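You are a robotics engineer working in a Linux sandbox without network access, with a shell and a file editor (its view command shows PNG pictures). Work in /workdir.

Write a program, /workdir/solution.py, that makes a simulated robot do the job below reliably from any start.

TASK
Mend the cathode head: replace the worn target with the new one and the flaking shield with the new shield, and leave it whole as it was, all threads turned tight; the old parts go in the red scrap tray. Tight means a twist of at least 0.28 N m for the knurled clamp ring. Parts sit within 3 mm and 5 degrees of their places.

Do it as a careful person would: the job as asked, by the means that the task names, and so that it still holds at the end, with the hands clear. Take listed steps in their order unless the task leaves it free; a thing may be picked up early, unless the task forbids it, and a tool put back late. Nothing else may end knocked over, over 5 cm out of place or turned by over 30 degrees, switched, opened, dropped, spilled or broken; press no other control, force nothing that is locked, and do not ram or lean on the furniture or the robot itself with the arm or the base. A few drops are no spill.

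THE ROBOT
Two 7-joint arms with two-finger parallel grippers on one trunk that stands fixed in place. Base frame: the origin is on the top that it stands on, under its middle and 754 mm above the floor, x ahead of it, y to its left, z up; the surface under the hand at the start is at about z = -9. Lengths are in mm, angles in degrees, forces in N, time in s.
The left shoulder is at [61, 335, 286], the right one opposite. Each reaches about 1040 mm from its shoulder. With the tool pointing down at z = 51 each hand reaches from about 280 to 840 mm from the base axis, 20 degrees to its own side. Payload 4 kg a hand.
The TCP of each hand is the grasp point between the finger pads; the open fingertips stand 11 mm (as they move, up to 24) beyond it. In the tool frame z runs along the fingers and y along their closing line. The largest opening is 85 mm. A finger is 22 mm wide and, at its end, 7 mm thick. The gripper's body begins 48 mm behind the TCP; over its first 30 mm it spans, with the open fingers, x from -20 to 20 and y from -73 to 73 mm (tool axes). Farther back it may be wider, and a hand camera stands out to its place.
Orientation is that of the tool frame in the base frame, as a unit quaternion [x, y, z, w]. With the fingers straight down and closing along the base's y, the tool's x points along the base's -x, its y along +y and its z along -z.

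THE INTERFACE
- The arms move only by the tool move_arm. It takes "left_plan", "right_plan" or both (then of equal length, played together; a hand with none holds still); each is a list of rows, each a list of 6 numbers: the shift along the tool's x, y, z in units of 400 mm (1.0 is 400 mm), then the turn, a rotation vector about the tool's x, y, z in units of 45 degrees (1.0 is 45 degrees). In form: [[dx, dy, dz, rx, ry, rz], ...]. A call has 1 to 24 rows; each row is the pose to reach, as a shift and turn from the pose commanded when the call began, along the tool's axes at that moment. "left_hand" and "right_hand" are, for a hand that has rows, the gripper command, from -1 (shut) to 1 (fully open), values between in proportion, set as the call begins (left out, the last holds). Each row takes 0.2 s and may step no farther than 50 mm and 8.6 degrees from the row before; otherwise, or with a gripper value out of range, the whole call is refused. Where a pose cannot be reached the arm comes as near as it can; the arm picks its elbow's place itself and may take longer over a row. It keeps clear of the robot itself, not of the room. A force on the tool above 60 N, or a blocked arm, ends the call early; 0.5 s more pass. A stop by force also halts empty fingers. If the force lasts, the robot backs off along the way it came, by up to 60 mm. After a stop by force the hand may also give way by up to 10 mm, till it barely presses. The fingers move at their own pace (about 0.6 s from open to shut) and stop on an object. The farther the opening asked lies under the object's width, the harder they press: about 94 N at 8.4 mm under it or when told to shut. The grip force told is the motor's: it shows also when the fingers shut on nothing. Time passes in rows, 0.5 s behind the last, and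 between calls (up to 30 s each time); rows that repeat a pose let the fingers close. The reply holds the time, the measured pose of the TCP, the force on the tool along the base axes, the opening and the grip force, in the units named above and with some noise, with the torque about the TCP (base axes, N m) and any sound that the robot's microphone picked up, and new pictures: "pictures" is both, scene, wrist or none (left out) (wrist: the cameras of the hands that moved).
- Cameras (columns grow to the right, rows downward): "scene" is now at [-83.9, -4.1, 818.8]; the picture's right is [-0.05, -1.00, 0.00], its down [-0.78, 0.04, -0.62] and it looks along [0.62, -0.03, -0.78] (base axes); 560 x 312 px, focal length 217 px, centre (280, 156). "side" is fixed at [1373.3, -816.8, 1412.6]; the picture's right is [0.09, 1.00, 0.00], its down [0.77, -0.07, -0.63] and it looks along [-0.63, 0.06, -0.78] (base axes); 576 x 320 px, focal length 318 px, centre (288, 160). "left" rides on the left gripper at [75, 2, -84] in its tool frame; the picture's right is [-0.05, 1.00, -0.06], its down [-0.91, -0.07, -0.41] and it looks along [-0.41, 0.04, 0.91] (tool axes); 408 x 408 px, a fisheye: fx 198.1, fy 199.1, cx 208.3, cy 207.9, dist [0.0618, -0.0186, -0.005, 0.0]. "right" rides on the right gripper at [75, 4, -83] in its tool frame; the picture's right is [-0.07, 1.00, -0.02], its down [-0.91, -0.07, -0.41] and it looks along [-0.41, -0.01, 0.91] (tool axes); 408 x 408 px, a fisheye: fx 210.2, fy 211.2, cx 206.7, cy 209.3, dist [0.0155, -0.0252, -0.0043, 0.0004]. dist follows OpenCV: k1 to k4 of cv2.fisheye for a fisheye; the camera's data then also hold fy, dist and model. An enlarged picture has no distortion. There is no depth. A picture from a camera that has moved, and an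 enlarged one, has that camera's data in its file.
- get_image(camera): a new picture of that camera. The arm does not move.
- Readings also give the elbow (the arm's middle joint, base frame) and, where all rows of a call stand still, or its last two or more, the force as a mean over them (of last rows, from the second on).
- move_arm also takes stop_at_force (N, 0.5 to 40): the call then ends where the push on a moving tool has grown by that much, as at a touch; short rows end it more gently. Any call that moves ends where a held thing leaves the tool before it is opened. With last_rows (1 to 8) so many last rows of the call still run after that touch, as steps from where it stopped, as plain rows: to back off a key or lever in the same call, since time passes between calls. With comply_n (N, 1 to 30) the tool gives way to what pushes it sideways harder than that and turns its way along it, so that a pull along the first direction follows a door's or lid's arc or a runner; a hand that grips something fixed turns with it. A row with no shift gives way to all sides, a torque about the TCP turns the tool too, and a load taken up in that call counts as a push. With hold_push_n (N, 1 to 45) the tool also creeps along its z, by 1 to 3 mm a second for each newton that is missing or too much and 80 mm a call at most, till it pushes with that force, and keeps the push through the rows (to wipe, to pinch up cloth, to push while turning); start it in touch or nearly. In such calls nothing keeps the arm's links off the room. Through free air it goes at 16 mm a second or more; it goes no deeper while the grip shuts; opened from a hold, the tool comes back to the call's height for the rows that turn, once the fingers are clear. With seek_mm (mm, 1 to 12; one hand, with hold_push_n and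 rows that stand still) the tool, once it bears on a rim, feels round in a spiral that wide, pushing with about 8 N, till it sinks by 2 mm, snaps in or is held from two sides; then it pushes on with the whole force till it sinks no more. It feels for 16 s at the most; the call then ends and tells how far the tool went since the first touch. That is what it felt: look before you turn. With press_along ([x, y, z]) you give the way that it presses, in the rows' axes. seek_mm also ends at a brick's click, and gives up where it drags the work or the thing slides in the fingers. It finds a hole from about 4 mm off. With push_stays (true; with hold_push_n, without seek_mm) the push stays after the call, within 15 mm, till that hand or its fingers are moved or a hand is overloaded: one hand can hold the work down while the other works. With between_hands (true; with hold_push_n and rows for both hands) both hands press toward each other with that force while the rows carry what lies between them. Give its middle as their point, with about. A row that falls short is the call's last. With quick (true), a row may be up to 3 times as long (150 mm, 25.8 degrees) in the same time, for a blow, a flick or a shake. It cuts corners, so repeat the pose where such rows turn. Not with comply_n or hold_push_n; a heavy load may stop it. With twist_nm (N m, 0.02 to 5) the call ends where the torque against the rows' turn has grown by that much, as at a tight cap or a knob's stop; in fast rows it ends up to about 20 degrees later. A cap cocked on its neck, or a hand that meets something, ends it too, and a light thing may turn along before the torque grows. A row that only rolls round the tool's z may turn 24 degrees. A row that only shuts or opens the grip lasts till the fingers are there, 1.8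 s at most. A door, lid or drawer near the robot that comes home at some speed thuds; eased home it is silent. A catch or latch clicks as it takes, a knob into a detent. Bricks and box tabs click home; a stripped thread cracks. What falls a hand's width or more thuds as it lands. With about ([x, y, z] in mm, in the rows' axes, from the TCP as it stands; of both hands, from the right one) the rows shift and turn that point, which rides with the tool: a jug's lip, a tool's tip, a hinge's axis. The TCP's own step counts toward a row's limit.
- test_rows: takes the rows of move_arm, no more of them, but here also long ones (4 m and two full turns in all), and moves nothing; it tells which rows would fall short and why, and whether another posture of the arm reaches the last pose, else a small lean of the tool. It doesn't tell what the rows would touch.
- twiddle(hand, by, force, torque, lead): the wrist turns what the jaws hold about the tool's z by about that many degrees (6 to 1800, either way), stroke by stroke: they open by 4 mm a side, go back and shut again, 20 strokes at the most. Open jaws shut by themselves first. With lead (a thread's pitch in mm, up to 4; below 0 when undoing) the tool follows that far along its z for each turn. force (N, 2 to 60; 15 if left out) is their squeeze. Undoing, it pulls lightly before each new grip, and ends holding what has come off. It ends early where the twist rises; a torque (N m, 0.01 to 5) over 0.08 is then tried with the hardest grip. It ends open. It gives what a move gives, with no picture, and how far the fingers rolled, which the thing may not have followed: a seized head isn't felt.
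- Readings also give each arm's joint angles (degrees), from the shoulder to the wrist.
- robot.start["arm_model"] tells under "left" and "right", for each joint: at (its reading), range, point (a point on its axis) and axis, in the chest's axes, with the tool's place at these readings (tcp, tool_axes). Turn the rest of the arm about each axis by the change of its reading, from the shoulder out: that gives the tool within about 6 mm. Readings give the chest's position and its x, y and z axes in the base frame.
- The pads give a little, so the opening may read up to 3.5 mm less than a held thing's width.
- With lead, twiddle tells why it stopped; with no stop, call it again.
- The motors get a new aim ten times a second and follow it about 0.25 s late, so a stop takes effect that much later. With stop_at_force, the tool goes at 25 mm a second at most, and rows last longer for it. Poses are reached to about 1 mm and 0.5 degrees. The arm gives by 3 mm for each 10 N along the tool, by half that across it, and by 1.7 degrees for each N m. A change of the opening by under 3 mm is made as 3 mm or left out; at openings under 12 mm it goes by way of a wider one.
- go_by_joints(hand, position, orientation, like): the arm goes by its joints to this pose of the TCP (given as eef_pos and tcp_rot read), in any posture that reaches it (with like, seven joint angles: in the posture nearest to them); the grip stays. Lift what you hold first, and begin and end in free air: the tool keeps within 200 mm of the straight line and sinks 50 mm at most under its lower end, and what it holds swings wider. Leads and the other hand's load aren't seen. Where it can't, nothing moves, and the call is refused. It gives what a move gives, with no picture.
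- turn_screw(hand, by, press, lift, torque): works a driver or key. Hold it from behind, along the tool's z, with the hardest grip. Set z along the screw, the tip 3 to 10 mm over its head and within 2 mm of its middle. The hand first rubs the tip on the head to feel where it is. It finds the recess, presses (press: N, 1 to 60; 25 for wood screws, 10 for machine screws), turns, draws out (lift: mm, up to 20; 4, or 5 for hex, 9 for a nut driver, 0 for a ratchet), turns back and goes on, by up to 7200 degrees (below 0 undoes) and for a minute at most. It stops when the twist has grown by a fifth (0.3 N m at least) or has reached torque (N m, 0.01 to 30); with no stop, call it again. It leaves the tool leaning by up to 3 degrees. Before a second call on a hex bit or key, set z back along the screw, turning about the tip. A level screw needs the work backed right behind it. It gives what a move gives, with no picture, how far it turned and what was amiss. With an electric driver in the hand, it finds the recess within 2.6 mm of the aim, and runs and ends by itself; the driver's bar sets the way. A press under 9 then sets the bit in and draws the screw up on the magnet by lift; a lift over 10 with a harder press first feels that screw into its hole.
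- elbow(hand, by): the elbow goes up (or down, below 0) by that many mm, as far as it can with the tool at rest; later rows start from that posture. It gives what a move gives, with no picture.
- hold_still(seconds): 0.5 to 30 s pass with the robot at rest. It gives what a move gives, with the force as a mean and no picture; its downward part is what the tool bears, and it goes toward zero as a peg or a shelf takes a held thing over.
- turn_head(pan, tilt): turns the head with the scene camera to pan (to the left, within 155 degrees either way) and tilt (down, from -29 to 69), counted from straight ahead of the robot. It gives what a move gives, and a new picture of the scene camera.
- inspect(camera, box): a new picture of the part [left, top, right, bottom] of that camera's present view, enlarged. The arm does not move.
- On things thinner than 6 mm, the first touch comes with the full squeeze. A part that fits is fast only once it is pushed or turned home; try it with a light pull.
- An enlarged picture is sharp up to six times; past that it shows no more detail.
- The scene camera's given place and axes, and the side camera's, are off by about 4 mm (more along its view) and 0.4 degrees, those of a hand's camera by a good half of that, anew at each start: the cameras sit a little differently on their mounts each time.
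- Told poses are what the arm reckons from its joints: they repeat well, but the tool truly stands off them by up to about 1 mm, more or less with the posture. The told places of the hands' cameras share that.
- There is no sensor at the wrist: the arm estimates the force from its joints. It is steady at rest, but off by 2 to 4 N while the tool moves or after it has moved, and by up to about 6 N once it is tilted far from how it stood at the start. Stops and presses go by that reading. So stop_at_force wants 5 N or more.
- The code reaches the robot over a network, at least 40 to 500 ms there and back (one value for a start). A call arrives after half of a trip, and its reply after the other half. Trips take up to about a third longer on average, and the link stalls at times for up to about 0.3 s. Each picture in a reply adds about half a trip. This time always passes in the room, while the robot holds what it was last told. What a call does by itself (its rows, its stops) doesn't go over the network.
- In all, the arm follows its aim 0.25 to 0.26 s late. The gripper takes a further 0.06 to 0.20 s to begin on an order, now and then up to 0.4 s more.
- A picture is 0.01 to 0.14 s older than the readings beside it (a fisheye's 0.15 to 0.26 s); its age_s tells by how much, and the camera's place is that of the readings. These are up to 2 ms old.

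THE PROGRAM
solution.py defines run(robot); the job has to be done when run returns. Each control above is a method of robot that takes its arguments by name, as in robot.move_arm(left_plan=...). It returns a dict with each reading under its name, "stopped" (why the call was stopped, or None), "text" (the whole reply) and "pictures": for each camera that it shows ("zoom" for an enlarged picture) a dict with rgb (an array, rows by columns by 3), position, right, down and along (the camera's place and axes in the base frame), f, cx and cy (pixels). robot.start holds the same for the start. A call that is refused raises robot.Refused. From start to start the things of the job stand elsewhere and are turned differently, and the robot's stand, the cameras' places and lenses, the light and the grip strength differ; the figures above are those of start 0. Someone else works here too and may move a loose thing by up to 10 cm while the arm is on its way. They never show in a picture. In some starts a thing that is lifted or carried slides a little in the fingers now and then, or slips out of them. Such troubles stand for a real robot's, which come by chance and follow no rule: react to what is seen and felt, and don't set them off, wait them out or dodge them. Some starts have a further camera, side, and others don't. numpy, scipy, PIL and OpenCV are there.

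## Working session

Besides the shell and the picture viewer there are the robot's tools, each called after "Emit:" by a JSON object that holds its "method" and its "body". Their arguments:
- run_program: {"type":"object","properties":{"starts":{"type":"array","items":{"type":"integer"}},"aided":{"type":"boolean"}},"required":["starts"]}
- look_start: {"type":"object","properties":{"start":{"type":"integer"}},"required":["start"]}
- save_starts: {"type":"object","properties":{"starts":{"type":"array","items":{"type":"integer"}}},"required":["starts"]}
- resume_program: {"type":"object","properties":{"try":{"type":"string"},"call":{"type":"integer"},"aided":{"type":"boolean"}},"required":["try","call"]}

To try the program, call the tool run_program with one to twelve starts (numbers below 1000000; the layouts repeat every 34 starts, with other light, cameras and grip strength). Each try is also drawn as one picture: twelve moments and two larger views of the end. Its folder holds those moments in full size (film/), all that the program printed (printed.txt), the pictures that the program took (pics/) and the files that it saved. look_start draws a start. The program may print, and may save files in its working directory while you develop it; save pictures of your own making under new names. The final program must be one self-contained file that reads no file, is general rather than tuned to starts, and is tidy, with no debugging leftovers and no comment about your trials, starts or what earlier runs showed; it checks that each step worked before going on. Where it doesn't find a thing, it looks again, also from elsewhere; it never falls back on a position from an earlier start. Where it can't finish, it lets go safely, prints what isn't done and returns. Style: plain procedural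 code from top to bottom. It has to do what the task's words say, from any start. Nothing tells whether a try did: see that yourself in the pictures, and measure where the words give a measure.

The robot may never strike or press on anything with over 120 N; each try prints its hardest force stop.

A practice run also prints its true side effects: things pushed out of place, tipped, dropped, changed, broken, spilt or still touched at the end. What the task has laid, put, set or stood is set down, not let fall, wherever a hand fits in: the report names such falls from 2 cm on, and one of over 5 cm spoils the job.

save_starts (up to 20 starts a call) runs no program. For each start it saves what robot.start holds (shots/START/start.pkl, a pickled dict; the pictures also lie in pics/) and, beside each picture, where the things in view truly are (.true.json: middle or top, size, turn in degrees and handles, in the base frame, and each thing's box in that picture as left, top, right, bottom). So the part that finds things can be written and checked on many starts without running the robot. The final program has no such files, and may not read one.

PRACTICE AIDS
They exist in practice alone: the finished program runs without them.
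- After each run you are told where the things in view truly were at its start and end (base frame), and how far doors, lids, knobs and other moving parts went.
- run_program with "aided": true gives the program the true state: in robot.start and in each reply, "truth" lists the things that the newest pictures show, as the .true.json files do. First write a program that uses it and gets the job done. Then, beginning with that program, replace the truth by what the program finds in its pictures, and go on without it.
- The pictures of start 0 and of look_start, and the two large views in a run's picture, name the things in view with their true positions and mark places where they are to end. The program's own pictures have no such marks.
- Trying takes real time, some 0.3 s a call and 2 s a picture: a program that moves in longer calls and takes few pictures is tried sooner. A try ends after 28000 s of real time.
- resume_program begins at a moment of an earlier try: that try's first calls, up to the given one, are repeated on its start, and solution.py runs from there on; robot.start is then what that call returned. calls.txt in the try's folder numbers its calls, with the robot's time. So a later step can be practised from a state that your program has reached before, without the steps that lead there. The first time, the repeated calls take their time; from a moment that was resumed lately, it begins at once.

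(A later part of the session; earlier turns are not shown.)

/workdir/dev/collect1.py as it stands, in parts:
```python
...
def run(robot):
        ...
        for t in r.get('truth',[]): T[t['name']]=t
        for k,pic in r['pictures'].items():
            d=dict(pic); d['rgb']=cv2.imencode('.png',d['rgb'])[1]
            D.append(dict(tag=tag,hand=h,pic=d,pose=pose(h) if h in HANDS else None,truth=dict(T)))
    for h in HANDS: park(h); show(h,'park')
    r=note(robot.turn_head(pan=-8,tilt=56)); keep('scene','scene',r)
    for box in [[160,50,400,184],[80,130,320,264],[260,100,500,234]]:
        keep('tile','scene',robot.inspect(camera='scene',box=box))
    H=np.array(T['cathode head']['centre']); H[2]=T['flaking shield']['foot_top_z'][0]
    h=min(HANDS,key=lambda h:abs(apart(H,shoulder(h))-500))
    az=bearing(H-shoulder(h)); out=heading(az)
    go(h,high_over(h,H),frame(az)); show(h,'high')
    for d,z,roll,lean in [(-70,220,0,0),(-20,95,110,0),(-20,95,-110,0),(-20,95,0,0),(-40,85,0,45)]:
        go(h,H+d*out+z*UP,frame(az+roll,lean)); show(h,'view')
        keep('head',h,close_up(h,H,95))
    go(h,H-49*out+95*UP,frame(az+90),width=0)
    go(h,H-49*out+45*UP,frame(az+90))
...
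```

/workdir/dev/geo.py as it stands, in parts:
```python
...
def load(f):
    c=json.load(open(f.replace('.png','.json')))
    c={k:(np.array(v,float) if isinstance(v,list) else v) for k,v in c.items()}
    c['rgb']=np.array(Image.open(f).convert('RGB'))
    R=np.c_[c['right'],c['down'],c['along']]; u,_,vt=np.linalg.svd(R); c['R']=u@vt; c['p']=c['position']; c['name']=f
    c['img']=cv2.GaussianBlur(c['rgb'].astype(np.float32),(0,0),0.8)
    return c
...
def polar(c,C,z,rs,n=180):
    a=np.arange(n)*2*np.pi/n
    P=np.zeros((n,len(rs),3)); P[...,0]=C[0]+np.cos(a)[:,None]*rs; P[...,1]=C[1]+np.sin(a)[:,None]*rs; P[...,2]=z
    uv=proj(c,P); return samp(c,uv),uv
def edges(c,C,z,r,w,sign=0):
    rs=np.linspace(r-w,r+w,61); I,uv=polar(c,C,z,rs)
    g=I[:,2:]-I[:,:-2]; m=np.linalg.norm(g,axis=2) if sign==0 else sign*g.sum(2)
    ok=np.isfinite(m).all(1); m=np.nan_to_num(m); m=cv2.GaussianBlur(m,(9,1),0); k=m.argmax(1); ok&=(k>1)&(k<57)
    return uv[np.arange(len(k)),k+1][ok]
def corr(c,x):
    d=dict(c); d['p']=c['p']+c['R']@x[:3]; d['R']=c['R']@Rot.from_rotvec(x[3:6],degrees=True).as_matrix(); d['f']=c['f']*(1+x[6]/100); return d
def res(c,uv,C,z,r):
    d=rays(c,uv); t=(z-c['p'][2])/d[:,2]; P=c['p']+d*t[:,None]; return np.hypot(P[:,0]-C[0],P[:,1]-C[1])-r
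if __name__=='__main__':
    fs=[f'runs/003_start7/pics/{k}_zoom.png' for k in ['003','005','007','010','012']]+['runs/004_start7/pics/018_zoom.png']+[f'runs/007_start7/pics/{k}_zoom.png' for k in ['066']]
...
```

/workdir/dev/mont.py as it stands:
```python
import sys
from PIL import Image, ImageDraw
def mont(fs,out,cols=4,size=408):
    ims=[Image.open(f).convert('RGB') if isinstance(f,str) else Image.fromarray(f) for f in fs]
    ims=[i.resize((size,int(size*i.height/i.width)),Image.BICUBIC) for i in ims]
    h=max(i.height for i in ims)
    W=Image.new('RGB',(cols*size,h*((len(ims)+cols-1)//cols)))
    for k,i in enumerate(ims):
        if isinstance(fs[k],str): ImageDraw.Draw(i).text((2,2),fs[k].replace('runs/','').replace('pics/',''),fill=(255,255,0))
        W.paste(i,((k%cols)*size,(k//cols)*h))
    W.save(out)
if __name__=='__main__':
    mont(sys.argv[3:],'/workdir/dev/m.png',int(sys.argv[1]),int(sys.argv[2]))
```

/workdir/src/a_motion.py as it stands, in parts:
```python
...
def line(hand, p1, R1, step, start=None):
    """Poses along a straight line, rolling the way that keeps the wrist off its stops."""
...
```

Emit:
{"method": "run_program", "body": {"starts": [1,4,5,12], "aided": true}}

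```text
start 1: the program ran to its end; ended at 62 s after 32 calls; force stops 0; side effects: none; picture: runs/011_start1/film.png
truly, at the start (base frame, mm): cathode head middle [734.0, -90.0, 27.0], turned 22.0 degrees; new target middle [713.0, -267.0, 11.0], turned 70.0 degrees; new shield middle [461.0, -171.0, 29.0], turned 10.0 degrees; worn target middle [734.0, -90.0, 54.0], turned 22.0 degrees; flaking shield middle [734.0, -90.0, 44.0], turned 22.0 degrees; scrap tray top [907.0, -212.0, 9.0], turned 166.0 degrees; sputter leaflet middle [769.0, 131.0, 129.0], turned -13.0 degrees; sputter head kit board middle [707.0, -122.0, 1.0], turned -11.0 degrees; blue lab t-shirt middle [205.0, -73.0, 41.0], its own corners (two of the hem, then the upper outer ends) [[298.0, -86.0, 1.0], [190.0, -90.0, -1.0], [311.0, 35.0, 9.0], [259.0, -147.0, -2.0]], the middle of its top edge [104.0, -18.0, 2.0], 12% lying open
truly, at the end (base frame, mm): cathode head middle [734.0, -90.0, 27.0], turned 22.0 degrees; new target middle [713.0, -267.0, 11.0], turned 70.0 degrees; knurled clamp ring middle [734.0, -90.0, 51.0], turned 22.0 degrees; new shield middle [461.0, -171.0, 29.0], turned 10.0 degrees; worn target middle [734.0, -90.0, 54.0], turned 22.0 degrees; flaking shield middle [734.0, -90.0, 44.0], turned 22.0 degrees; scrap tray top [907.0, -212.0, 9.0], turned 166.0 degrees; red scrap tray middle [907.0, -212.0, 15.0], turned 166.0 degrees; sputter head kit board middle [707.0, -122.0, 1.0], turned -11.0 degrees; sputter leaflet middle [769.0, 131.0, 129.0], turned -13.0 degrees
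park t 8.8 p [330.1 519.1 480.1] err [-0.  -0.2  0.1] [0.  0.  0.1] F [0.6, -1.2, 0.5] T -0.05 j [-37, 3, -3, 70, 0, 105, 0] 
park t 17.8 p [ 329.7 -519.3  480.4] err [-0.4 -0.   0.4] [-0.2  0.1 -0.1] F [0.7, -0.3, -0.7] T -0.15 j [-39, 3, -4, 70, 0, 105, 0] 
high t 23.1 p [ 615.4 -131.2  380. ] err [-0.2  0.9  0. ] [-0.1 -0.2  0. ] F [0.0, 0.3, -1.4] T -0.1 j [15, 45, -18, 25, 14, 110, -4] 
view t 24.7 p [ 668.1 -112.8  240.5] err [0.  0.7 0.5] [-0.1 -0.1  0. ] F [0.4, 0.4, -0.1] T -0.15 j [14, 53, -17, 36, 14, 91, -5] 
view t 28.8 p [715.  -96.1 115.1] err [-0.2  0.6  0.1] [ 0.1 -0.  -0.1] F [0.2, 0.2, -0.4] T -0.15 j [12, 68, -33, 29, 30, 86, 101] 
view t 36.9 p [715.  -96.3 114.7] err [-0.2  0.4 -0.3] [ 0.1 -0.1  0.1] F [0.2, -0.1, -0.1] T -0.21 j [18, 65, -2, 31, 2, 83, -110] 
view t 41.0 p [715.4 -97.3 114.7] err [ 0.2 -0.6 -0.3] [-0.2 -0.2 -0.1] F [0.1, 0.4, -0.3] T -0.15 j [15, 66, -18, 30, 17, 84, -5] 
view t 43.7 p [ 695.9 -103.8  105.1] err [-0.4 -0.4  0.1] [ 0.1 -0.  -0.2] F [0.9, -0.3, 0.1] T -0.05 j [27, 43, 12, 104, 26, -14, -31] 
touch t 51.3 p [ 687.7 -106.3   51.9] err [0. 0. 0.] [0. 0. 0.] F [1.4, -1.5, 0.2] T 0.03 j [6, 68, -42, 48, 41, 74, 72] stopped in row 10 (right hand): the force on the tool change
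new target t 56.5 p [ 693.  -269.   135.6] err [-0.1 -0.1 -0.4] [0.3 0.  0.2] F [-0.2, 0.2, 0.2] T -0.1 j [-4, 55, -26, 53, 22, 74, -11] 
new shield t 59.0 p [ 442.7 -178.2  154.4] err [0.3 0.2 0.4] [ 0.  -0.2  0.1] F [-0.3, 0.1, 1.3] T -0.11 j [-3, 29, -35, 105, 20, 52, -19] 
tray t 62.2 p [ 817.6 -224.5  158.9] err [-0.3 -0.1 -0.1] [-0.  -0.3 -0. ] F [0.0, 0.3, 1.2] T -0.09 j [6, 72, -24, 10, 23, 87, -2]

start 4: the program ran to its end; ended at 64 s after 32 calls; force stops 0; side effects: none; picture: runs/011_start4/film.png
truly, at the start (base frame, mm): cathode head middle [368.0, -174.0, 24.0], turned -78.0 degrees; new target middle [262.0, -22.0, 10.0], turned -180.0 degrees; knurled clamp ring middle [368.0, -174.0, 46.0], turned 65.0 degrees; new shield middle [186.0, -14.0, 24.0], turned 179.0 degrees; worn target middle [368.0, -174.0, 48.0], turned -78.0 degrees; flaking shield middle [368.0, -174.0, 39.0], turned -78.0 degrees; scrap tray top [348.0, -396.0, 9.0], turned 111.0 degrees; red scrap tray middle [348.0, -396.0, 14.0], turned 111.0 degrees; sputter head kit board middle [372.0, -179.0, 1.0], turned -81.0 degrees; sputter leaflet middle [640.0, -118.0, 134.0], turned -81.0 degrees
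truly, at the end (base frame, mm): cathode head middle [368.0, -174.0, 24.0], turned -78.0 degrees; new target middle [262.0, -22.0, 10.0], turned -180.0 degrees; knurled clamp ring middle [368.0, -174.0, 46.0], turned 65.0 degrees; new shield middle [186.0, -14.0, 24.0], turned 179.0 degrees; worn target middle [368.0, -174.0, 48.0], turned -78.0 degrees; flaking shield middle [368.0, -174.0, 39.0], turned -78.0 degrees; scrap tray top [348.0, -396.0, 9.0], turned 111.0 degrees; red scrap tray middle [348.0, -396.0, 14.0], turned 111.0 degrees; sputter head kit board middle [372.0, -179.0, 1.0], turned -81.0 degrees; sputter leaflet middle [640.0, -118.0, 134.0], turned -81.0 degrees
park t 8.8 p [330.3 519.9 479.7] err [-0.   0.5 -0.3] [-0.1 -0.1 -0. ] F [0.4, -1.2, -0.4] T -0.01 j [-27, 3, 8, 71, 0, 105, 1] 
park t 16.7 p [ 330.1 -519.2  479.5] err [-0.2 -0.  -0.5] [0.3 0.  0. ] F [-1.3, 0.2, -0.4] T -0.22 j [-36, 3, -1, 71, 0, 105, 0] 
high t 23.4 p [ 367.4 -173.5  379.4] err [-0.2 -0.1 -0.6] [ 0.3 -0.2 -0.2] F [-0.1, 0.8, 0.2] T 0.05 j [51, 46, -32, 26, 24, 110, -7] 
view t 25.1 p [ 330.8 -113.9  238.3] err [-0.7  0.4  0.3] [ 0.3  0.1 -0.3] F [1.5, -1.4, 2.2] T 0.01 j [38, 36, -37, 75, 22, 75, -17] 
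view t 29.4 p [ 357.4 -157.3  112.9] err [-0.2 -0.4 -0.1] [ 0.2 -0.2 -0. ] F [-0.5, 0.2, 0.8] T 0.18 j [54, 45, -6, 74, 5, 60, -113] 
view t 37.7 p [ 357.8 -156.2  113. ] err [0.2 0.7 0. ] [ 0.2  0.  -0.1] F [0.2, 1.2, 0.2] T 0.02 j [32, 58, -58, 74, 49, 73, 77] 
view t 41.9 p [ 357.9 -157.2  113.1] err [ 0.3 -0.3  0.1] [-0.3  0.  -0.2] F [-0.8, 0.8, -0.8] T 0.04 j [40, 50, -35, 73, 29, 64, -20] 
view t 45.0 p [ 347.3 -139.8  103. ] err [0.2 0.1 0. ] [ 0.1 -0.1  0. ] F [0.4, 0.0, -0.2] T 0.03 j [82, 39, 33, 129, 29, -34, -37] 
touch t 53.5 p [ 342.6 -132.4   42. ] err [0. 0. 0.] [0. 0. 0.] F [-0.3, 0.2, 0.5] T 0.17 j [53, 48, -8, 84, 9, 47, -96] stopped in row 14 (left hand): the force on the tool changed
new target t 58.5 p [252.2  -4.5 135.3] err [0.2 0.2 0.3] [-0.3  0.   0.1] F [0.5, -1.4, -0.8] T 0.0 j [33, 28, -36, 111, 22, 47, -22] 
new shield t 60.1 p [178.9   5.2 149.7] err [-0.2  0.4  0.7] [-0.   0.2 -0.1] F [1.1, -0.3, 1.0] T 0.0 j [37, 23, -41, 117, 21, 46, -22] 
tray t 63.3 p [ 315.1 -311.9  158.7] err [ 0.3  0.4 -0.3] [-0.4 -0.2 -0.1] F [0.4, 0.6, 1.4] T 0.06 j [62, 66, -31, 26, 28, 91, -7]

start 5: the program ran to its end; ended at 75 s after 32 calls; force stops 0; side effects: none; picture: runs/011_start5/film.png
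truly, at the start (base frame, mm): cathode head middle [667.0, 119.0, 21.0], turned -3.0 degrees; new target middle [477.0, -35.0, 3.0], turned -160.0 degrees; knurled clamp ring middle [667.0, 119.0, 44.0], turned -102.0 degrees; new shield middle [553.0, 53.0, 22.0], turned -13.0 degrees; worn target middle [667.0, 119.0, 46.0], turned -3.0 degrees; flaking shield middle [667.0, 119.0, 37.0], turned -3.0 degrees; scrap tray top [860.0, 163.0, 3.0], turned -159.0 degrees; sputter leaflet middle [586.0, 421.0, 125.0], turned 15.0 degrees; sputter head kit board middle [650.0, 157.0, -5.0], turned 14.0 degrees; blue lab t-shirt middle [177.0, -3.0, 35.0], its own corners (two of the hem, then the upper outer ends) [[267.0, 25.0, -5.0], [171.0, -24.0, -7.0], [228.0, 140.0, 3.0], [257.0, -46.0, -7.0]], the middle of its top edge [62.0, 5.0, -4.0], 12% lying open
truly, at the end (base frame, mm): cathode head middle [667.0, 119.0, 21.0], turned -3.0 degrees; new target middle [477.0, -35.0, 3.0], turned -160.0 degrees; knurled clamp ring middle [667.0, 119.0, 44.0], turned -102.0 degrees; new shield middle [553.0, 53.0, 22.0], turned -13.0 degrees; worn target middle [667.0, 119.0, 46.0], turned -3.0 degrees; flaking shield middle [667.0, 119.0, 37.0], turned -3.0 degrees; scrap tray top [860.0, 163.0, 3.0], turned -159.0 degrees; red scrap tray middle [860.0, 163.0, 9.0], turned -159.0 degrees; sputter head kit board middle [650.0, 157.0, -5.0], turned 14.0 degrees; sputter leaflet middle [586.0, 421.0, 125.0], turned 15.0 degrees
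park t 10.5 p [330.5 518.9 479.4] err [ 0.2 -0.3 -0.6] [ 0.1  0.1 -0. ] F [1.9, -0.2, 0.3] T -0.06 j [-33, 3, 2, 71, 0, 105, 0] 
park t 20.3 p [ 329.9 -520.2  480.1] err [-0.4 -0.8  0.1] [0.1 0.1 0. ] F [-0.3, 1.7, -0.8] T -0.05 j [-28, 3, 7, 71, 0, 105, 1] 
high t 28.0 p [616.7 137.8 381.1] err [-0.6  1.5  1.1] [-0.1 -0.1 -0.2] F [0.2, 0.2, -0.1] T -0.06 j [14, 45, -19, 26, 14, 109, -4] 
view t 30.6 p [600.7 142.  234.3] err [-0.2  0.   0.3] [-0.1 -0.1 -0.2] F [1.4, -1.4, 2.1] T -0.03 j [9, 40, -19, 62, 12, 78, -8] 
view t 35.4 p [648.  125.5 108.3] err [-0.1 -0.1 -0.7] [ 0.   0.  -0.1] F [0.2, 1.0, 0.1] T -0.04 j [22, 52, 6, 60, -5, 66, -106] 
view t 44.5 p [648.4 125.9 109.3] err [0.3 0.3 0.3] [-0.  -0.3  0.3] F [1.6, 0.3, 0.4] T -0.16 j [2, 58, -41, 59, 36, 73, 89] 
view t 49.3 p [648.5 125.  108.9] err [ 0.4 -0.6 -0.1] [-0.2  0.2  0.2] F [1.8, -0.5, -0.6] T 0.06 j [11, 54, -18, 60, 15, 68, -9] 
view t 52.5 p [629.3 132.4  99.1] err [0.1 0.3 0.1] [-0.1 -0.3 -0. ] F [0.4, 0.4, -0.3] T 0.13 j [30, 40, 15, 119, 19, -24, -24] 
touch t 61.6 p [620.9 134.5  42.1] err [0. 0. 0.] [0. 0. 0.] F [-1.0, -0.5, 2.1] T -0.04 j [23, 53, 8, 72, -8, 54, -84] stopped in row 12 (left hand): the force on the tool changed
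new target t 67.5 p [462.2 -21.9 128.5] err [ 0.3 -0.1  0.5] [ 0.1 -0.  -0.1] F [1.6, -0.9, 0.2] T -0.03 j [31, 41, -17, 82, 13, 58, -10] 
new shield t 70.3 p [536.   63.5 146.8] err [ 0.4  0.7 -0.2] [-0.1 -0.1  0. ] F [0.3, -2.0, -0.7] T -0.09 j [20, 41, -15, 78, 10, 61, -7] 
tray t 74.0 p [771.5 182.3 153.1] err [-0.4  0.9  0.1] [-0.2 -0.1 -0.1] F [-0.2, -1.4, 0.2] T -0.09 j [10, 70, -8, 13, 8, 93, 0]

start 12: the program ran to its end; ended at 59 s after 32 calls; force stops 0; side effects: none; picture: runs/011_start12/film.png
truly, at the start (base frame, mm): cathode head middle [706.0, -94.0, 24.0], turned -33.0 degrees; new target middle [458.0, -232.0, 3.0], turned -176.0 degrees; knurled clamp ring middle [706.0, -94.0, 47.0], turned -33.0 degrees; new shield middle [660.0, -276.0, 23.0], turned -75.0 degrees; worn target middle [706.0, -94.0, 50.0], turned -33.0 degrees; flaking shield middle [706.0, -94.0, 40.0], turned -33.0 degrees; scrap tray top [882.0, -218.0, 5.0], turned 169.0 degrees; sputter leaflet middle [668.0, 155.0, 129.0], turned -14.0 degrees; sputter head kit board middle [711.0, -129.0, -3.0], turned -13.0 degrees; blue lab t-shirt middle [204.0, -75.0, 37.0], its own corners (two of the hem, then the upper outer ends) [[297.0, -87.0, -3.0], [189.0, -91.0, -5.0], [310.0, 34.0, 5.0], [258.0, -148.0, -6.0]], the middle of its top edge [103.0, -19.0, -2.0], 12% lying open
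truly, at the end (base frame, mm): cathode head middle [706.0, -94.0, 24.0], turned -33.0 degrees; new target middle [458.0, -232.0, 3.0], turned -176.0 degrees; knurled clamp ring middle [706.0, -94.0, 47.0], turned -33.0 degrees; new shield middle [660.0, -276.0, 23.0], turned -75.0 degrees; worn target middle [706.0, -94.0, 50.0], turned -33.0 degrees; flaking shield middle [706.0, -94.0, 40.0], turned -33.0 degrees; scrap tray top [882.0, -218.0, 5.0], turned 169.0 degrees; red scrap tray middle [882.0, -218.0, 11.0], turned 169.0 degrees; sputter head kit board middle [711.0, -129.0, -3.0], turned -13.0 degrees; sputter leaflet middle [668.0, 155.0, 129.0], turned -14.0 degrees
park t 8.9 p [330.4 519.4 480.4] err [0.1 0.1 0.4] [ 0.2  0.1 -0.2] F [-0.3, 0.6, 2.1] T 0.1 j [-30, 3, 5, 71, 0, 105, 0] 
park t 17.9 p [ 330.1 -519.2  479.9] err [-0.2  0.1 -0.1] [-0.   0.3  0. ] F [-0.5, 0.7, 0.7] T -0.19 j [-37, 3, -2, 71, 0, 105, 0] 
high t 22.9 p [ 614.1 -126.7  380.1] err [-0.1  0.8  0.1] [-0.1 -0.1 -0.1] F [-0.5, -0.9, 0.4] T -0.04 j [15, 45, -21, 25, 15, 109, -4] 
view t 24.5 p [ 640.6 -118.1  235.9] err [ 0.3 -0.1 -0.1] [-0.1 -0.1  0. ] F [-1.3, -0.3, 0.7] T 0.02 j [12, 48, -20, 48, 15, 85, -7] 
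view t 28.5 p [ 687.1 -100.4  110.3] err [-0.1  0.5 -0.7] [0.3 0.  0.1] F [-0.8, -0.8, 2.5] T -0.09 j [9, 64, -36, 43, 33, 80, 96] 
view t 36.5 p [ 687.5 -100.6  111.2] err [0.3 0.3 0.2] [0.2 0.1 0.1] F [-1.1, 0.1, 0.2] T -0.15 j [20, 59, 2, 45, -1, 75, -109] 
view t 40.6 p [ 686.9 -100.7  110.7] err [-0.3  0.2 -0.3] [-0.2 -0.  -0.1] F [-1.1, 0.3, -0.4] T -0.16 j [14, 61, -19, 44, 17, 76, -7] 
view t 43.0 p [ 667.7 -107.4  101.7] err [-0.7  0.3  0.7] [0.2 0.  0.1] F [-0.7, -0.6, -1.9] T -0.17 j [29, 42, 13, 110, 22, -19, -27] 
touch t 50.3 p [ 660.7 -110.8   47.8] err [0. 0. 0.] [0. 0. 0.] F [-1.2, -0.7, 1.7] T 0.17 j [3, 66, -43, 57, 42, 69, 68] stopped in row 10 (right hand): the force on the tool change
new target t 55.0 p [ 438.3 -237.4  128.2] err [-0.3 -0.6  0.2] [ 0.2  0.3 -0.2] F [0.6, 0.5, -0.9] T -0.12 j [-6, 27, -26, 111, 17, 44, -16] 
new shield t 57.1 p [ 639.8 -278.5  147.9] err [-0.3 -0.7 -0.1] [ 0.1  0.  -0.2] F [-0.4, 0.9, -0.3] T -0.1 j [-5, 46, -22, 68, 17, 67, -10] 
tray t 59.2 p [ 792.1 -229.6  153.2] err [-0.7  0.6 -1.8] [ 0.1 -0.5 -0. ] F [-1.1, 1.6, -0.7] T -0.07 j [6, 71, -18, 12, 17, 91, -2]
```

```bash
cd /workdir; ls runs/011_start1; python3 dev/mont.py 4 420 $(for s in 1 4 5 12; do ls runs/011_start$s/pics/*.png | grep -v 000_ | head -4; done); cp dev/m.png dev/m1.png;  python3 dev/mont.py 6 290 $(for s in 1 4 5 12; do ls runs/011_start$s/pics/*.png | grep -v 000_ | sed -n '8p;9p;10p;11p;13p;14p'; done)
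```

```text
calls.txt
data.pkl
film
film.png
pics
printed.txt
solution.py
```

View /workdir/dev/m1.png

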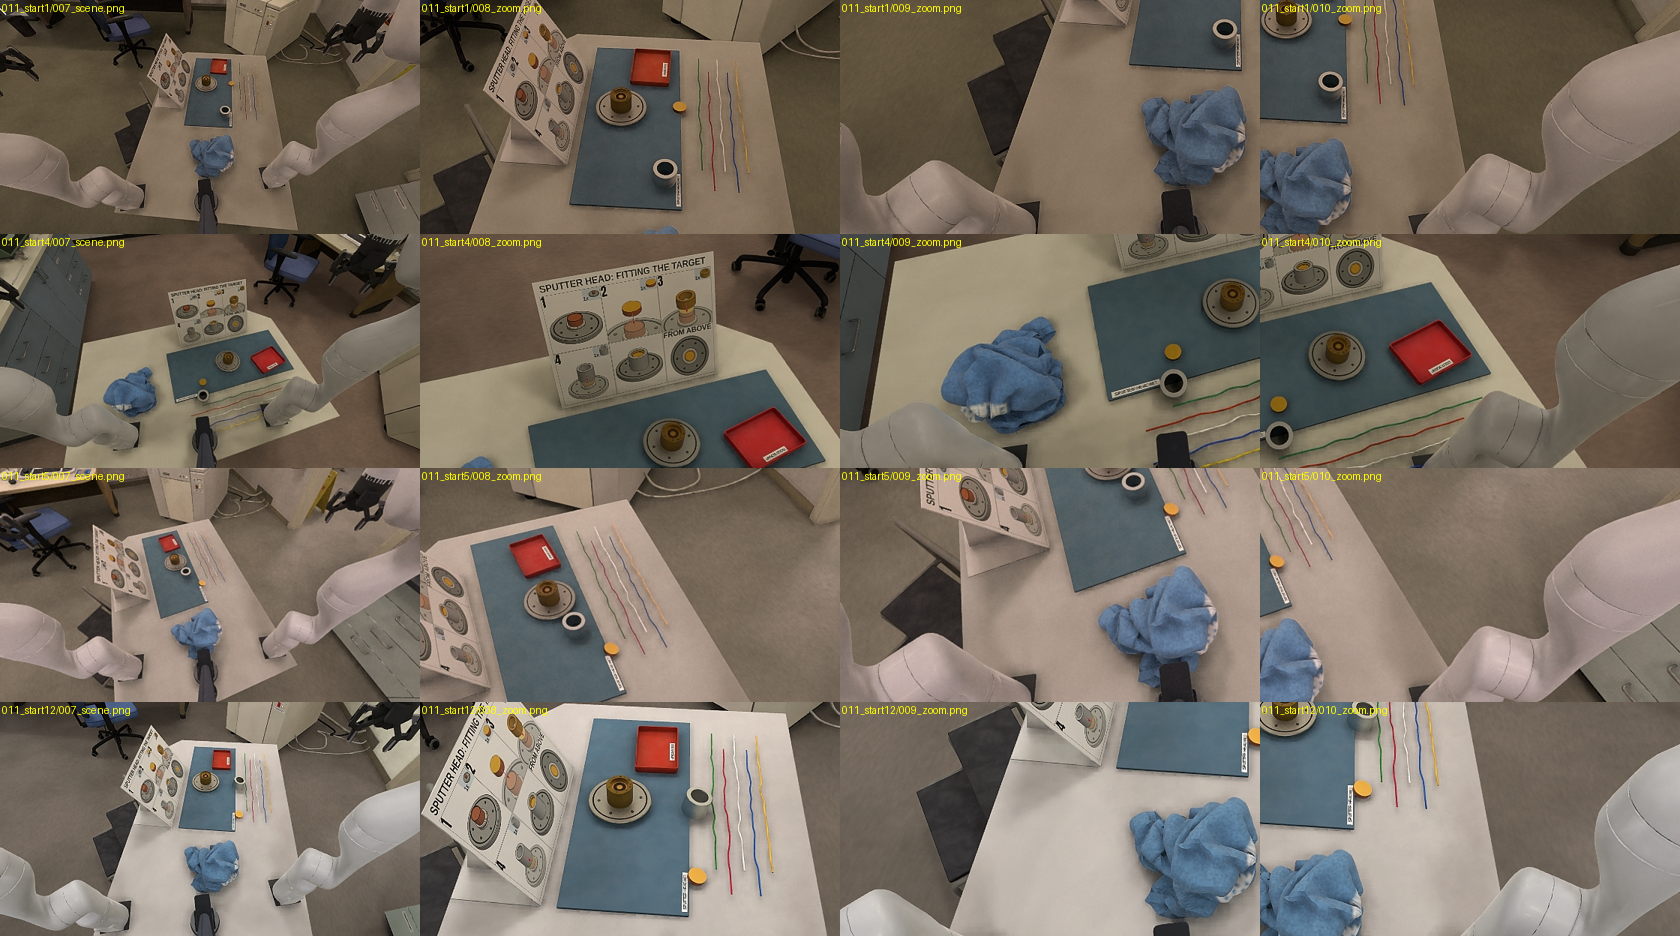

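View /workdir/dev/m.png

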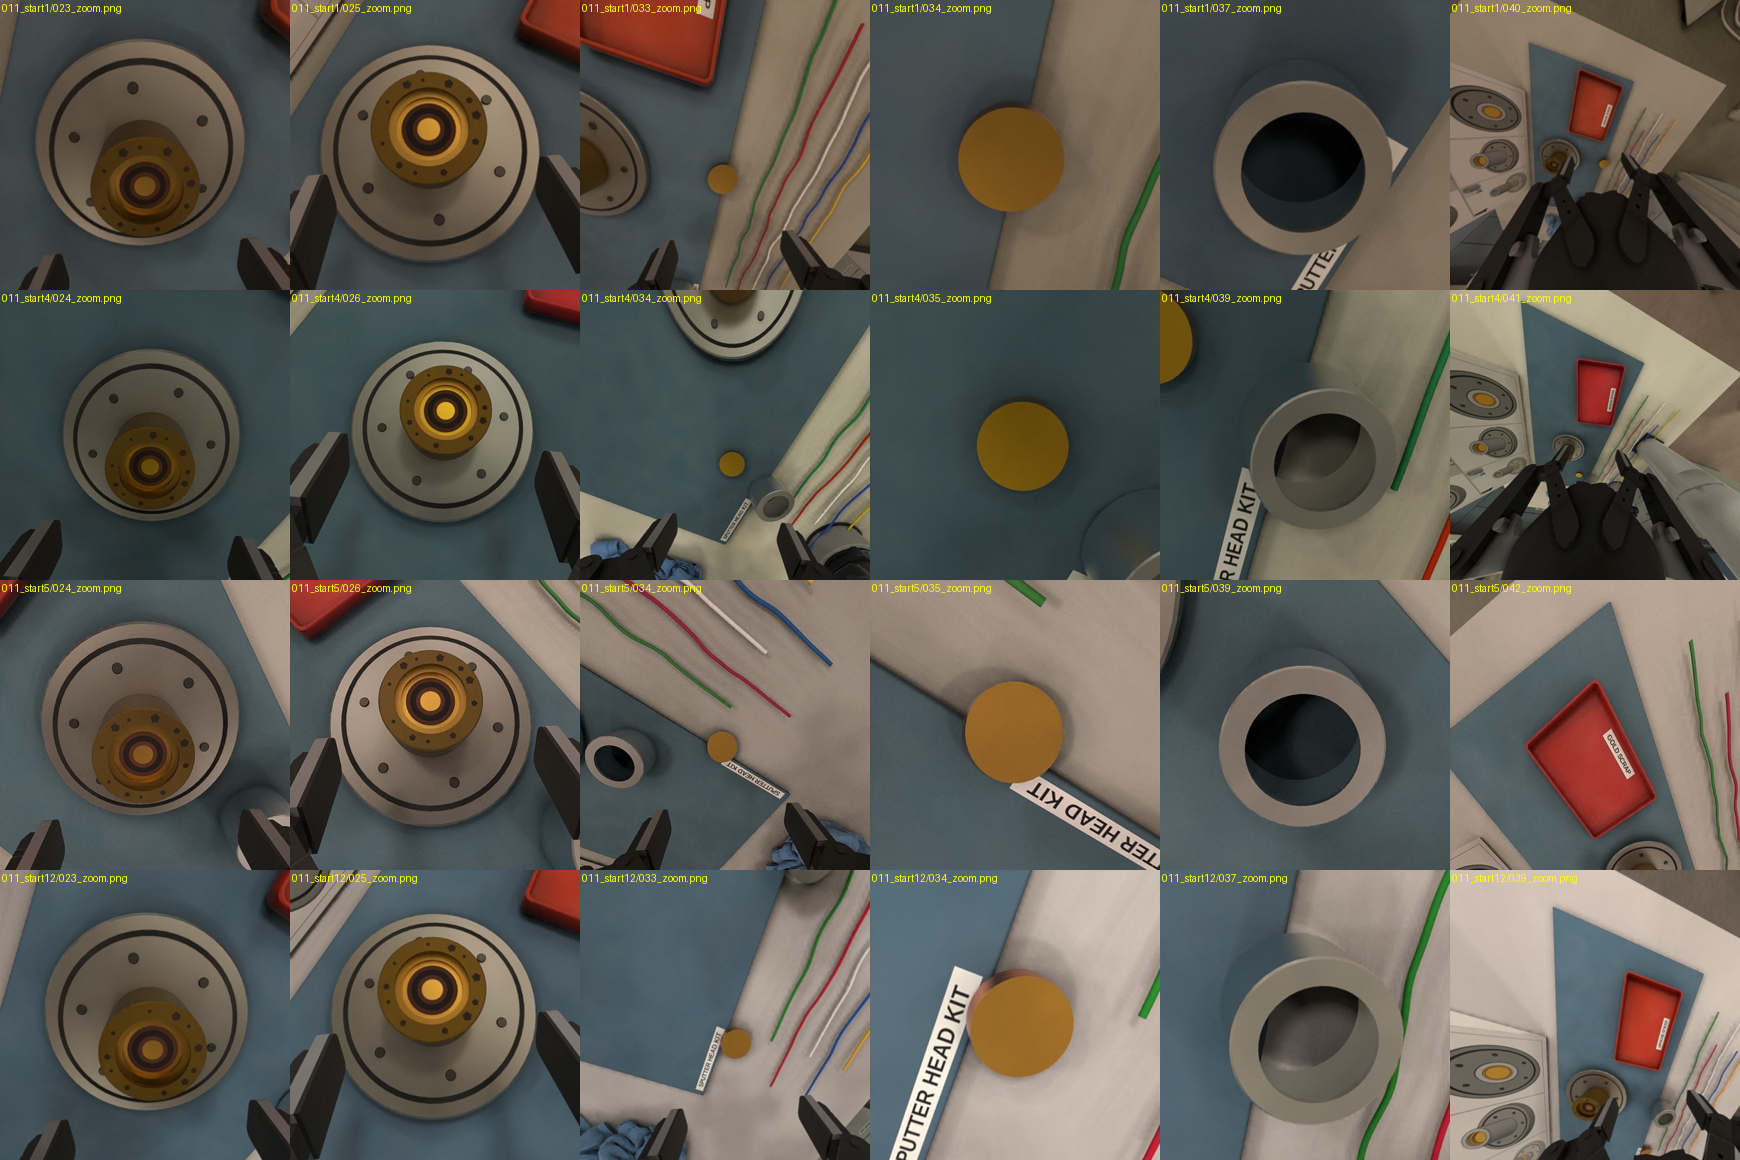

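```bash
cd /workdir; cat > dev/geo2.py <<'E'
import sys; sys.path.insert(0,'dev')
from geo import *
import pickle
np.set_printoptions(suppress=True,linewidth=200)
def mk(d,off=0.5):
    c=dict(d['pic']); c['rgb']=cv2.imdecode(c['rgb'],1)
    R=np.c_[c['right'],c['down'],c['along']]; u,_,vt=np.linalg.svd(R); c['R']=u@vt; c['p']=c['position']; c['cx']-=off; c['cy']-=off
    c['img']=cv2.GaussianBlur(c['rgb'].astype(np.float32),(0,0),0.8); c['d']=d
    return c
if __name__=='__main__':
  X={}
  for s in [1,4,5,12]:
    D=pickle.load(open(f'runs/011_start{s}/data.pkl','rb')); T=D[-1]['truth']
    cs=[mk(d) for d in D if d['tag']=='head']
    sc=T['cathode head']['size'][0]/141
    H=T['cathode head']['centre']; z=T['flaking shield']['foot_top_z'][0]
    x=np.r_[np.zeros(7),H[0],H[1],z,62.2*sc,58.8*sc]
    for w in [7,4,2,1.5]:
        E=[(c,k,edges(corr(c,x),x[7:9],x[9],x[10+k],w,1-2*k)) for c in cs for k in (0,1)]
        f=lambda x:np.r_[np.concatenate([res(corr(c,x),uv,x[7:9],x[9],x[10+k]) for c,k,uv in E]),x[:3]/30,x[3:6]*.3,x[6]*.3]
        x=least_squares(f,x,loss='soft_l1',f_scale=.2).x
    print(s,x.round(2),[round(float(np.median(abs(res(corr(c,x),uv,x[7:9],x[9],x[10+k])))),2) for c,k,uv in E])
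    print('   true',H[:2],z,T['cathode head']['size'],'touch',[d['pose'][0][2]-24 for d in D if d['tag']=='touch'],'ratio',x[10]/T['cathode head']['size'][0],x[11]/x[10])
    # each view on its own
    for c in cs:
        e=[(k,uv) for cc,k,uv in E if cc is c]
        g=lambda y:np.concatenate([res(corr(corr(c,x),np.r_[0,0,0,y[3:5],0,0]),uv,x[7:9]+y[:2],x[9]+y[2],x[10+k]) for k,uv in e])
        y=least_squares(lambda y:g(np.r_[y,0,0]),np.zeros(3),loss='soft_l1',f_scale=.1).x
        print('      ',y.round(2),np.median(abs(g(np.r_[y,0,0]))).round(3),c['f'])
    X[s]=x
  pickle.dump(X,open('dev/X.pkl','wb'))
E
python3 dev/geo2.py
```

```text
1 [  1.27  -3.89   1.13  -0.67   0.15  -0.19   1.37 733.74 -90.3   18.26  68.11  64.54] [0.14, 0.11, 0.21, 0.16, 0.15, 0.17, 0.19, 0.14, 0.13, 0.15]
   true [734.0, -90.0] 20.0 [155.0, 155.0, 45.0] touch [np.float64(27.9)] ratio 0.43942066373687433 0.9476288184280454
       [0.06 0.01 0.21] 0.116 476.3
       [-0.17  0.16  0.08] 0.142 392.9
       [ 0.05 -0.05  0.27] 0.134 395.9
       [-0.08 -0.14 -0.04] 0.164 348.9
       [ 0.1   0.03 -0.4 ] 0.102 413.3
4 [   0.54    0.39   -4.9    -0.04   -1.21    0.52    1.03  368.63 -173.56   17.88   59.5    56.32] [0.1, 0.1, 0.26, 0.29, 0.29, 0.24, 0.21, 0.26, 0.11, 0.15]
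   true [368.0, -174.0] 18.0 [136.0, 136.0, 40.0] touch [np.float64(18.0)] ratio 0.4374942438410813 0.9465591171419757
       [-0.02 -0.01  0.02] 0.092 506.2
       [ 0.   -0.52 -0.37] 0.122 392.7
       [-0.45  0.03  0.19] 0.134 383.5
       [ 0.24  0.29 -0.07] 0.12 354.2
       [-0.06  0.01  0.12] 0.123 396.4
5 [  1.5    0.45  -1.77  -0.12  -0.02   0.46  -0.54 667.08 119.59  14.21  64.19  60.71] [0.06, 0.1, 0.1, 0.11, 0.1, 0.1, 0.1, 0.1, 0.09, 0.1]
   true [667.0, 119.0] 14.0 [147.0, 147.0, 43.0] touch [np.float64(18.1)] ratio 0.43667833259365885 0.9456860680771229
       [ 0.01 -0.01  0.06] 0.076 534.6
       [-0.05 -0.08 -0.05] 0.097 394.3
       [-0.05  0.07 -0.  ] 0.087 401.7
       [0.15 0.   0.17] 0.074 365.1
       [ 0.04 -0.03 -0.17] 0.087 405.3
12 [ -2.59  -1.59  -0.55  -0.27   0.78  -0.65   1.87 704.93 -93.45  13.89  67.95  64.39] [0.13, 0.13, 0.2, 0.18, 0.27, 0.23, 0.16, 0.16, 0.25, 0.21]
   true [706.0, -94.0] 16.0 [155.0, 155.0, 45.0] touch [np.float64(23.799999999999997)] ratio 0.43841803937553125 0.9475063875776907
       [0.01 0.06 0.14] 0.113 489.6
       [-0.09  0.21  0.22] 0.14 378.8
       [ 0.11 -0.15 -0.24] 0.159 368.1
       [-0.11 -0.15  0.6 ] 0.132 337.4
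       [ 0.18  0.17 -0.75] 0.141 374.9
```

```bash
cd /workdir; cat > dev/geo3.py <<'E'
import sys; sys.path.insert(0,'dev')
from geo2 import *
X=pickle.load(open('dev/X.pkl','rb'))
s=5; x=X[s]
D=pickle.load(open(f'runs/011_start{s}/data.pkl','rb'))
cs=[corr(mk(d),x) for d in D if d['tag']=='head']
rows=[]
for z,rs in [(x[9],np.arange(40,80,.1)),(x[9]+46,np.arange(0,40,.1)),(x[9]+37,np.arange(0,40,.1))]:
    ims=[np.nan_to_num(polar(c,x[7:9],z,rs,300)[0]).transpose(1,0,2) for c in cs]
    im=np.ascontiguousarray(np.clip(np.hstack(ims)*1.4,0,255).astype(np.uint8))
    for k in range(0,400,50): cv2.line(im,(0,k),(15,k),(0,255,0)); cv2.putText(im,'%d'%round(rs[k]),(15,k+10),0,.4,(0,255,0))
    rows.append(im)
Image.fromarray(np.vstack(rows)).save('dev/m.png')
E
python3 dev/geo3.py
```

```text
(no output)
```

View /workdir/dev/m.png

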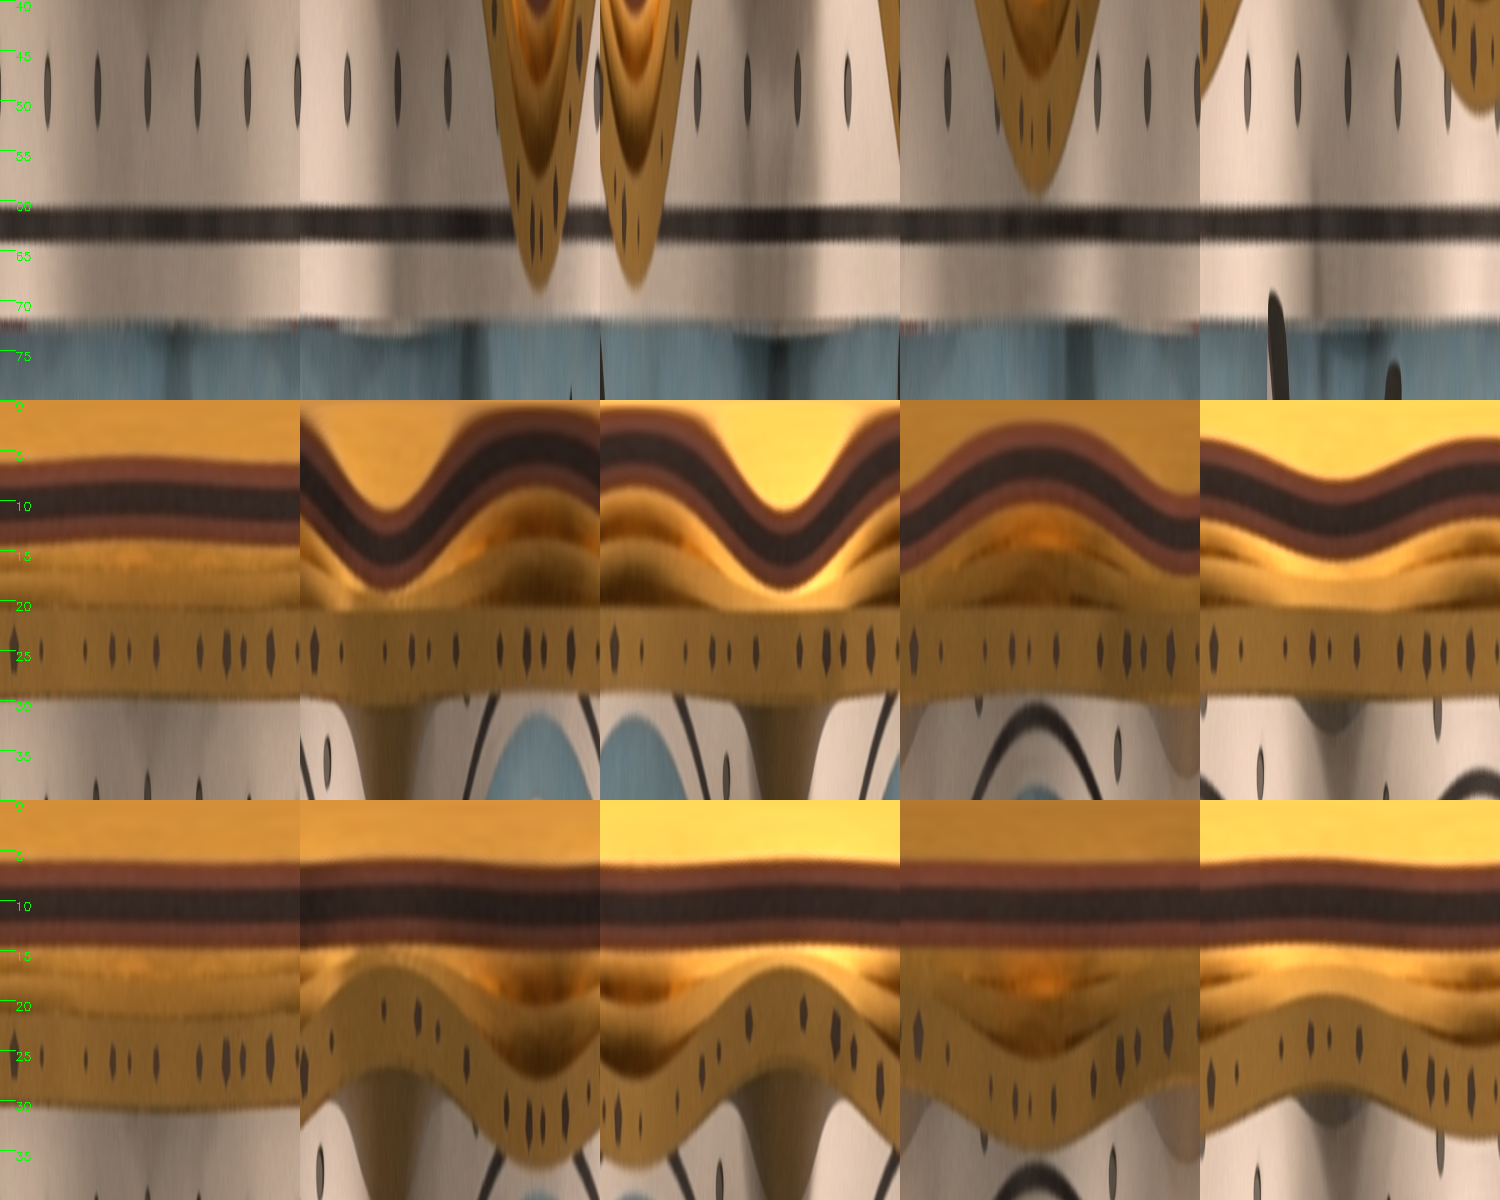

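```bash
cd /workdir; cat > dev/geo4.py <<'E'
import sys; sys.path.insert(0,'dev')
from geo2 import *
X=pickle.load(open('dev/X.pkl','rb'))
Y={}
for s in [1,4,5,12]:
  D=pickle.load(open(f'runs/011_start{s}/data.pkl','rb')); T=D[-1]['truth']
  cs=[mk(d) for d in D if d['tag']=='head']
  sc=T['cathode head']['size'][0]/147
  for wf in [0.3,100]:
    x=np.r_[X[s],6.1*sc,14.6*sc,21*sc,29.4*sc,37.3*sc,46*sc]
    def cir(x): return [(x[10],0,1),(x[11],0,-1),(x[12],x[16],-1),(x[13],x[16],1),(x[14],x[17],0),(x[15],x[17],0)]
    for w in [2,1.5,1.2,1]:
        E=[(c,k,edges(corr(c,x),x[7:9],x[9]+h,r,w,sg)) for c in cs for k,(r,h,sg) in enumerate(cir(x))]
        rr=lambda x:[res(corr(c,x),uv,x[7:9],x[9]+cir(x)[k][1],cir(x)[k][0]) for c,k,uv in E]
        f=lambda x:np.r_[np.concatenate([a*(0.3 if e[1]>3 else 1) for a,e in zip(rr(x),E)]),x[:3]/30,x[3:6]*.3,x[6]*wf]
        o=least_squares(f,x,loss='cauchy',f_scale=.25); x=o.x
    print(s,x[:11].round(2),'cost',round(o.cost,1),(x[10:]/x[10]*62).round(2))
    print('    ',np.array([np.median(abs(a)) for a in rr(x)]).reshape(5,6).mean(0).round(2))
    Y[s,wf]=x
  print('   true',T['cathode head']['centre'],T['flaking shield']['foot_top_z'],T['cathode head']['size'])
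pickle.dump(Y,open('dev/Y.pkl','wb'))
E
python3 dev/geo4.py
```

```text
1 [  1.64  -1.81  -2.01  -0.18   0.06  -0.18   3.58 733.72 -90.24  18.44  67.72] cost 61.8 [62.   58.74  5.98 14.23 20.17 29.16 36.96 44.54]
     [0.19 0.17 0.11 0.13 0.29 0.27]
1 [  1.62  -1.78  -1.98  -0.17   0.07  -0.19   3.58 733.71 -90.24  18.46  67.71] cost 62.4 [62.   58.74  5.98 14.23 20.16 29.16 36.95 44.54]
     [0.19 0.17 0.11 0.13 0.29 0.27]
   true [734.0, -90.0, 27.0] [20.0, 68.0] [155.0, 155.0, 45.0]
4 [  -2.85   -0.72   -2.31   -0.31   -0.39    0.2    -0.36  368.53 -173.7    17.74   59.59] cost 62.3 [62.   58.7   5.92 14.22 20.   29.01 36.25 43.96]
     [0.22 0.21 0.2  0.2  0.31 0.3 ]
4 [  -2.82   -0.57   -3.     -0.26   -0.4     0.21   -0.    368.53 -173.7    17.69   59.58] cost 64.5 [62.   58.69  5.93 14.22 20.   29.01 36.34 44.04]
     [0.21 0.21 0.2  0.21 0.31 0.31]
   true [368.0, -174.0, 24.0] [18.0, 61.0] [136.0, 136.0, 40.0]
5 [  1.21   0.81  -2.27  -0.04   0.05   0.44  -0.22 667.08 119.58  14.21  64.14] cost 33.6 [62.   58.64  5.9  14.22 20.07 28.97 36.42 44.1 ]
     [0.1  0.11 0.08 0.09 0.2  0.2 ]
5 [  1.2    0.9   -2.69  -0.01   0.05   0.44  -0.   667.07 119.58  14.16  64.14] cost 33.1 [62.   58.64  5.9  14.22 20.07 28.97 36.48 44.16]
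     [0.1  0.12 0.08 0.08 0.2  0.19]
   true [667.0, 119.0, 21.0] [14.0, 60.0] [147.0, 147.0, 43.0]
12 [ -1.23  -0.36  -2.96   0.02   0.45  -0.51   3.49 704.99 -93.4   13.64  67.73] cost 82.8 [62.   58.73  5.97 14.23 20.28 29.18 37.15 44.82]
     [0.2  0.19 0.26 0.26 0.32 0.38]
12 [ -1.21  -0.34  -2.94   0.03   0.45  -0.5    3.5  704.99 -93.39  13.66  67.71] cost 85.2 [62.   58.74  5.96 14.23 20.28 29.19 37.14 44.8 ]
     [0.21 0.2  0.26 0.27 0.32 0.38]
   true [706.0, -94.0, 24.0] [16.0, 65.0] [155.0, 155.0, 45.0]
```

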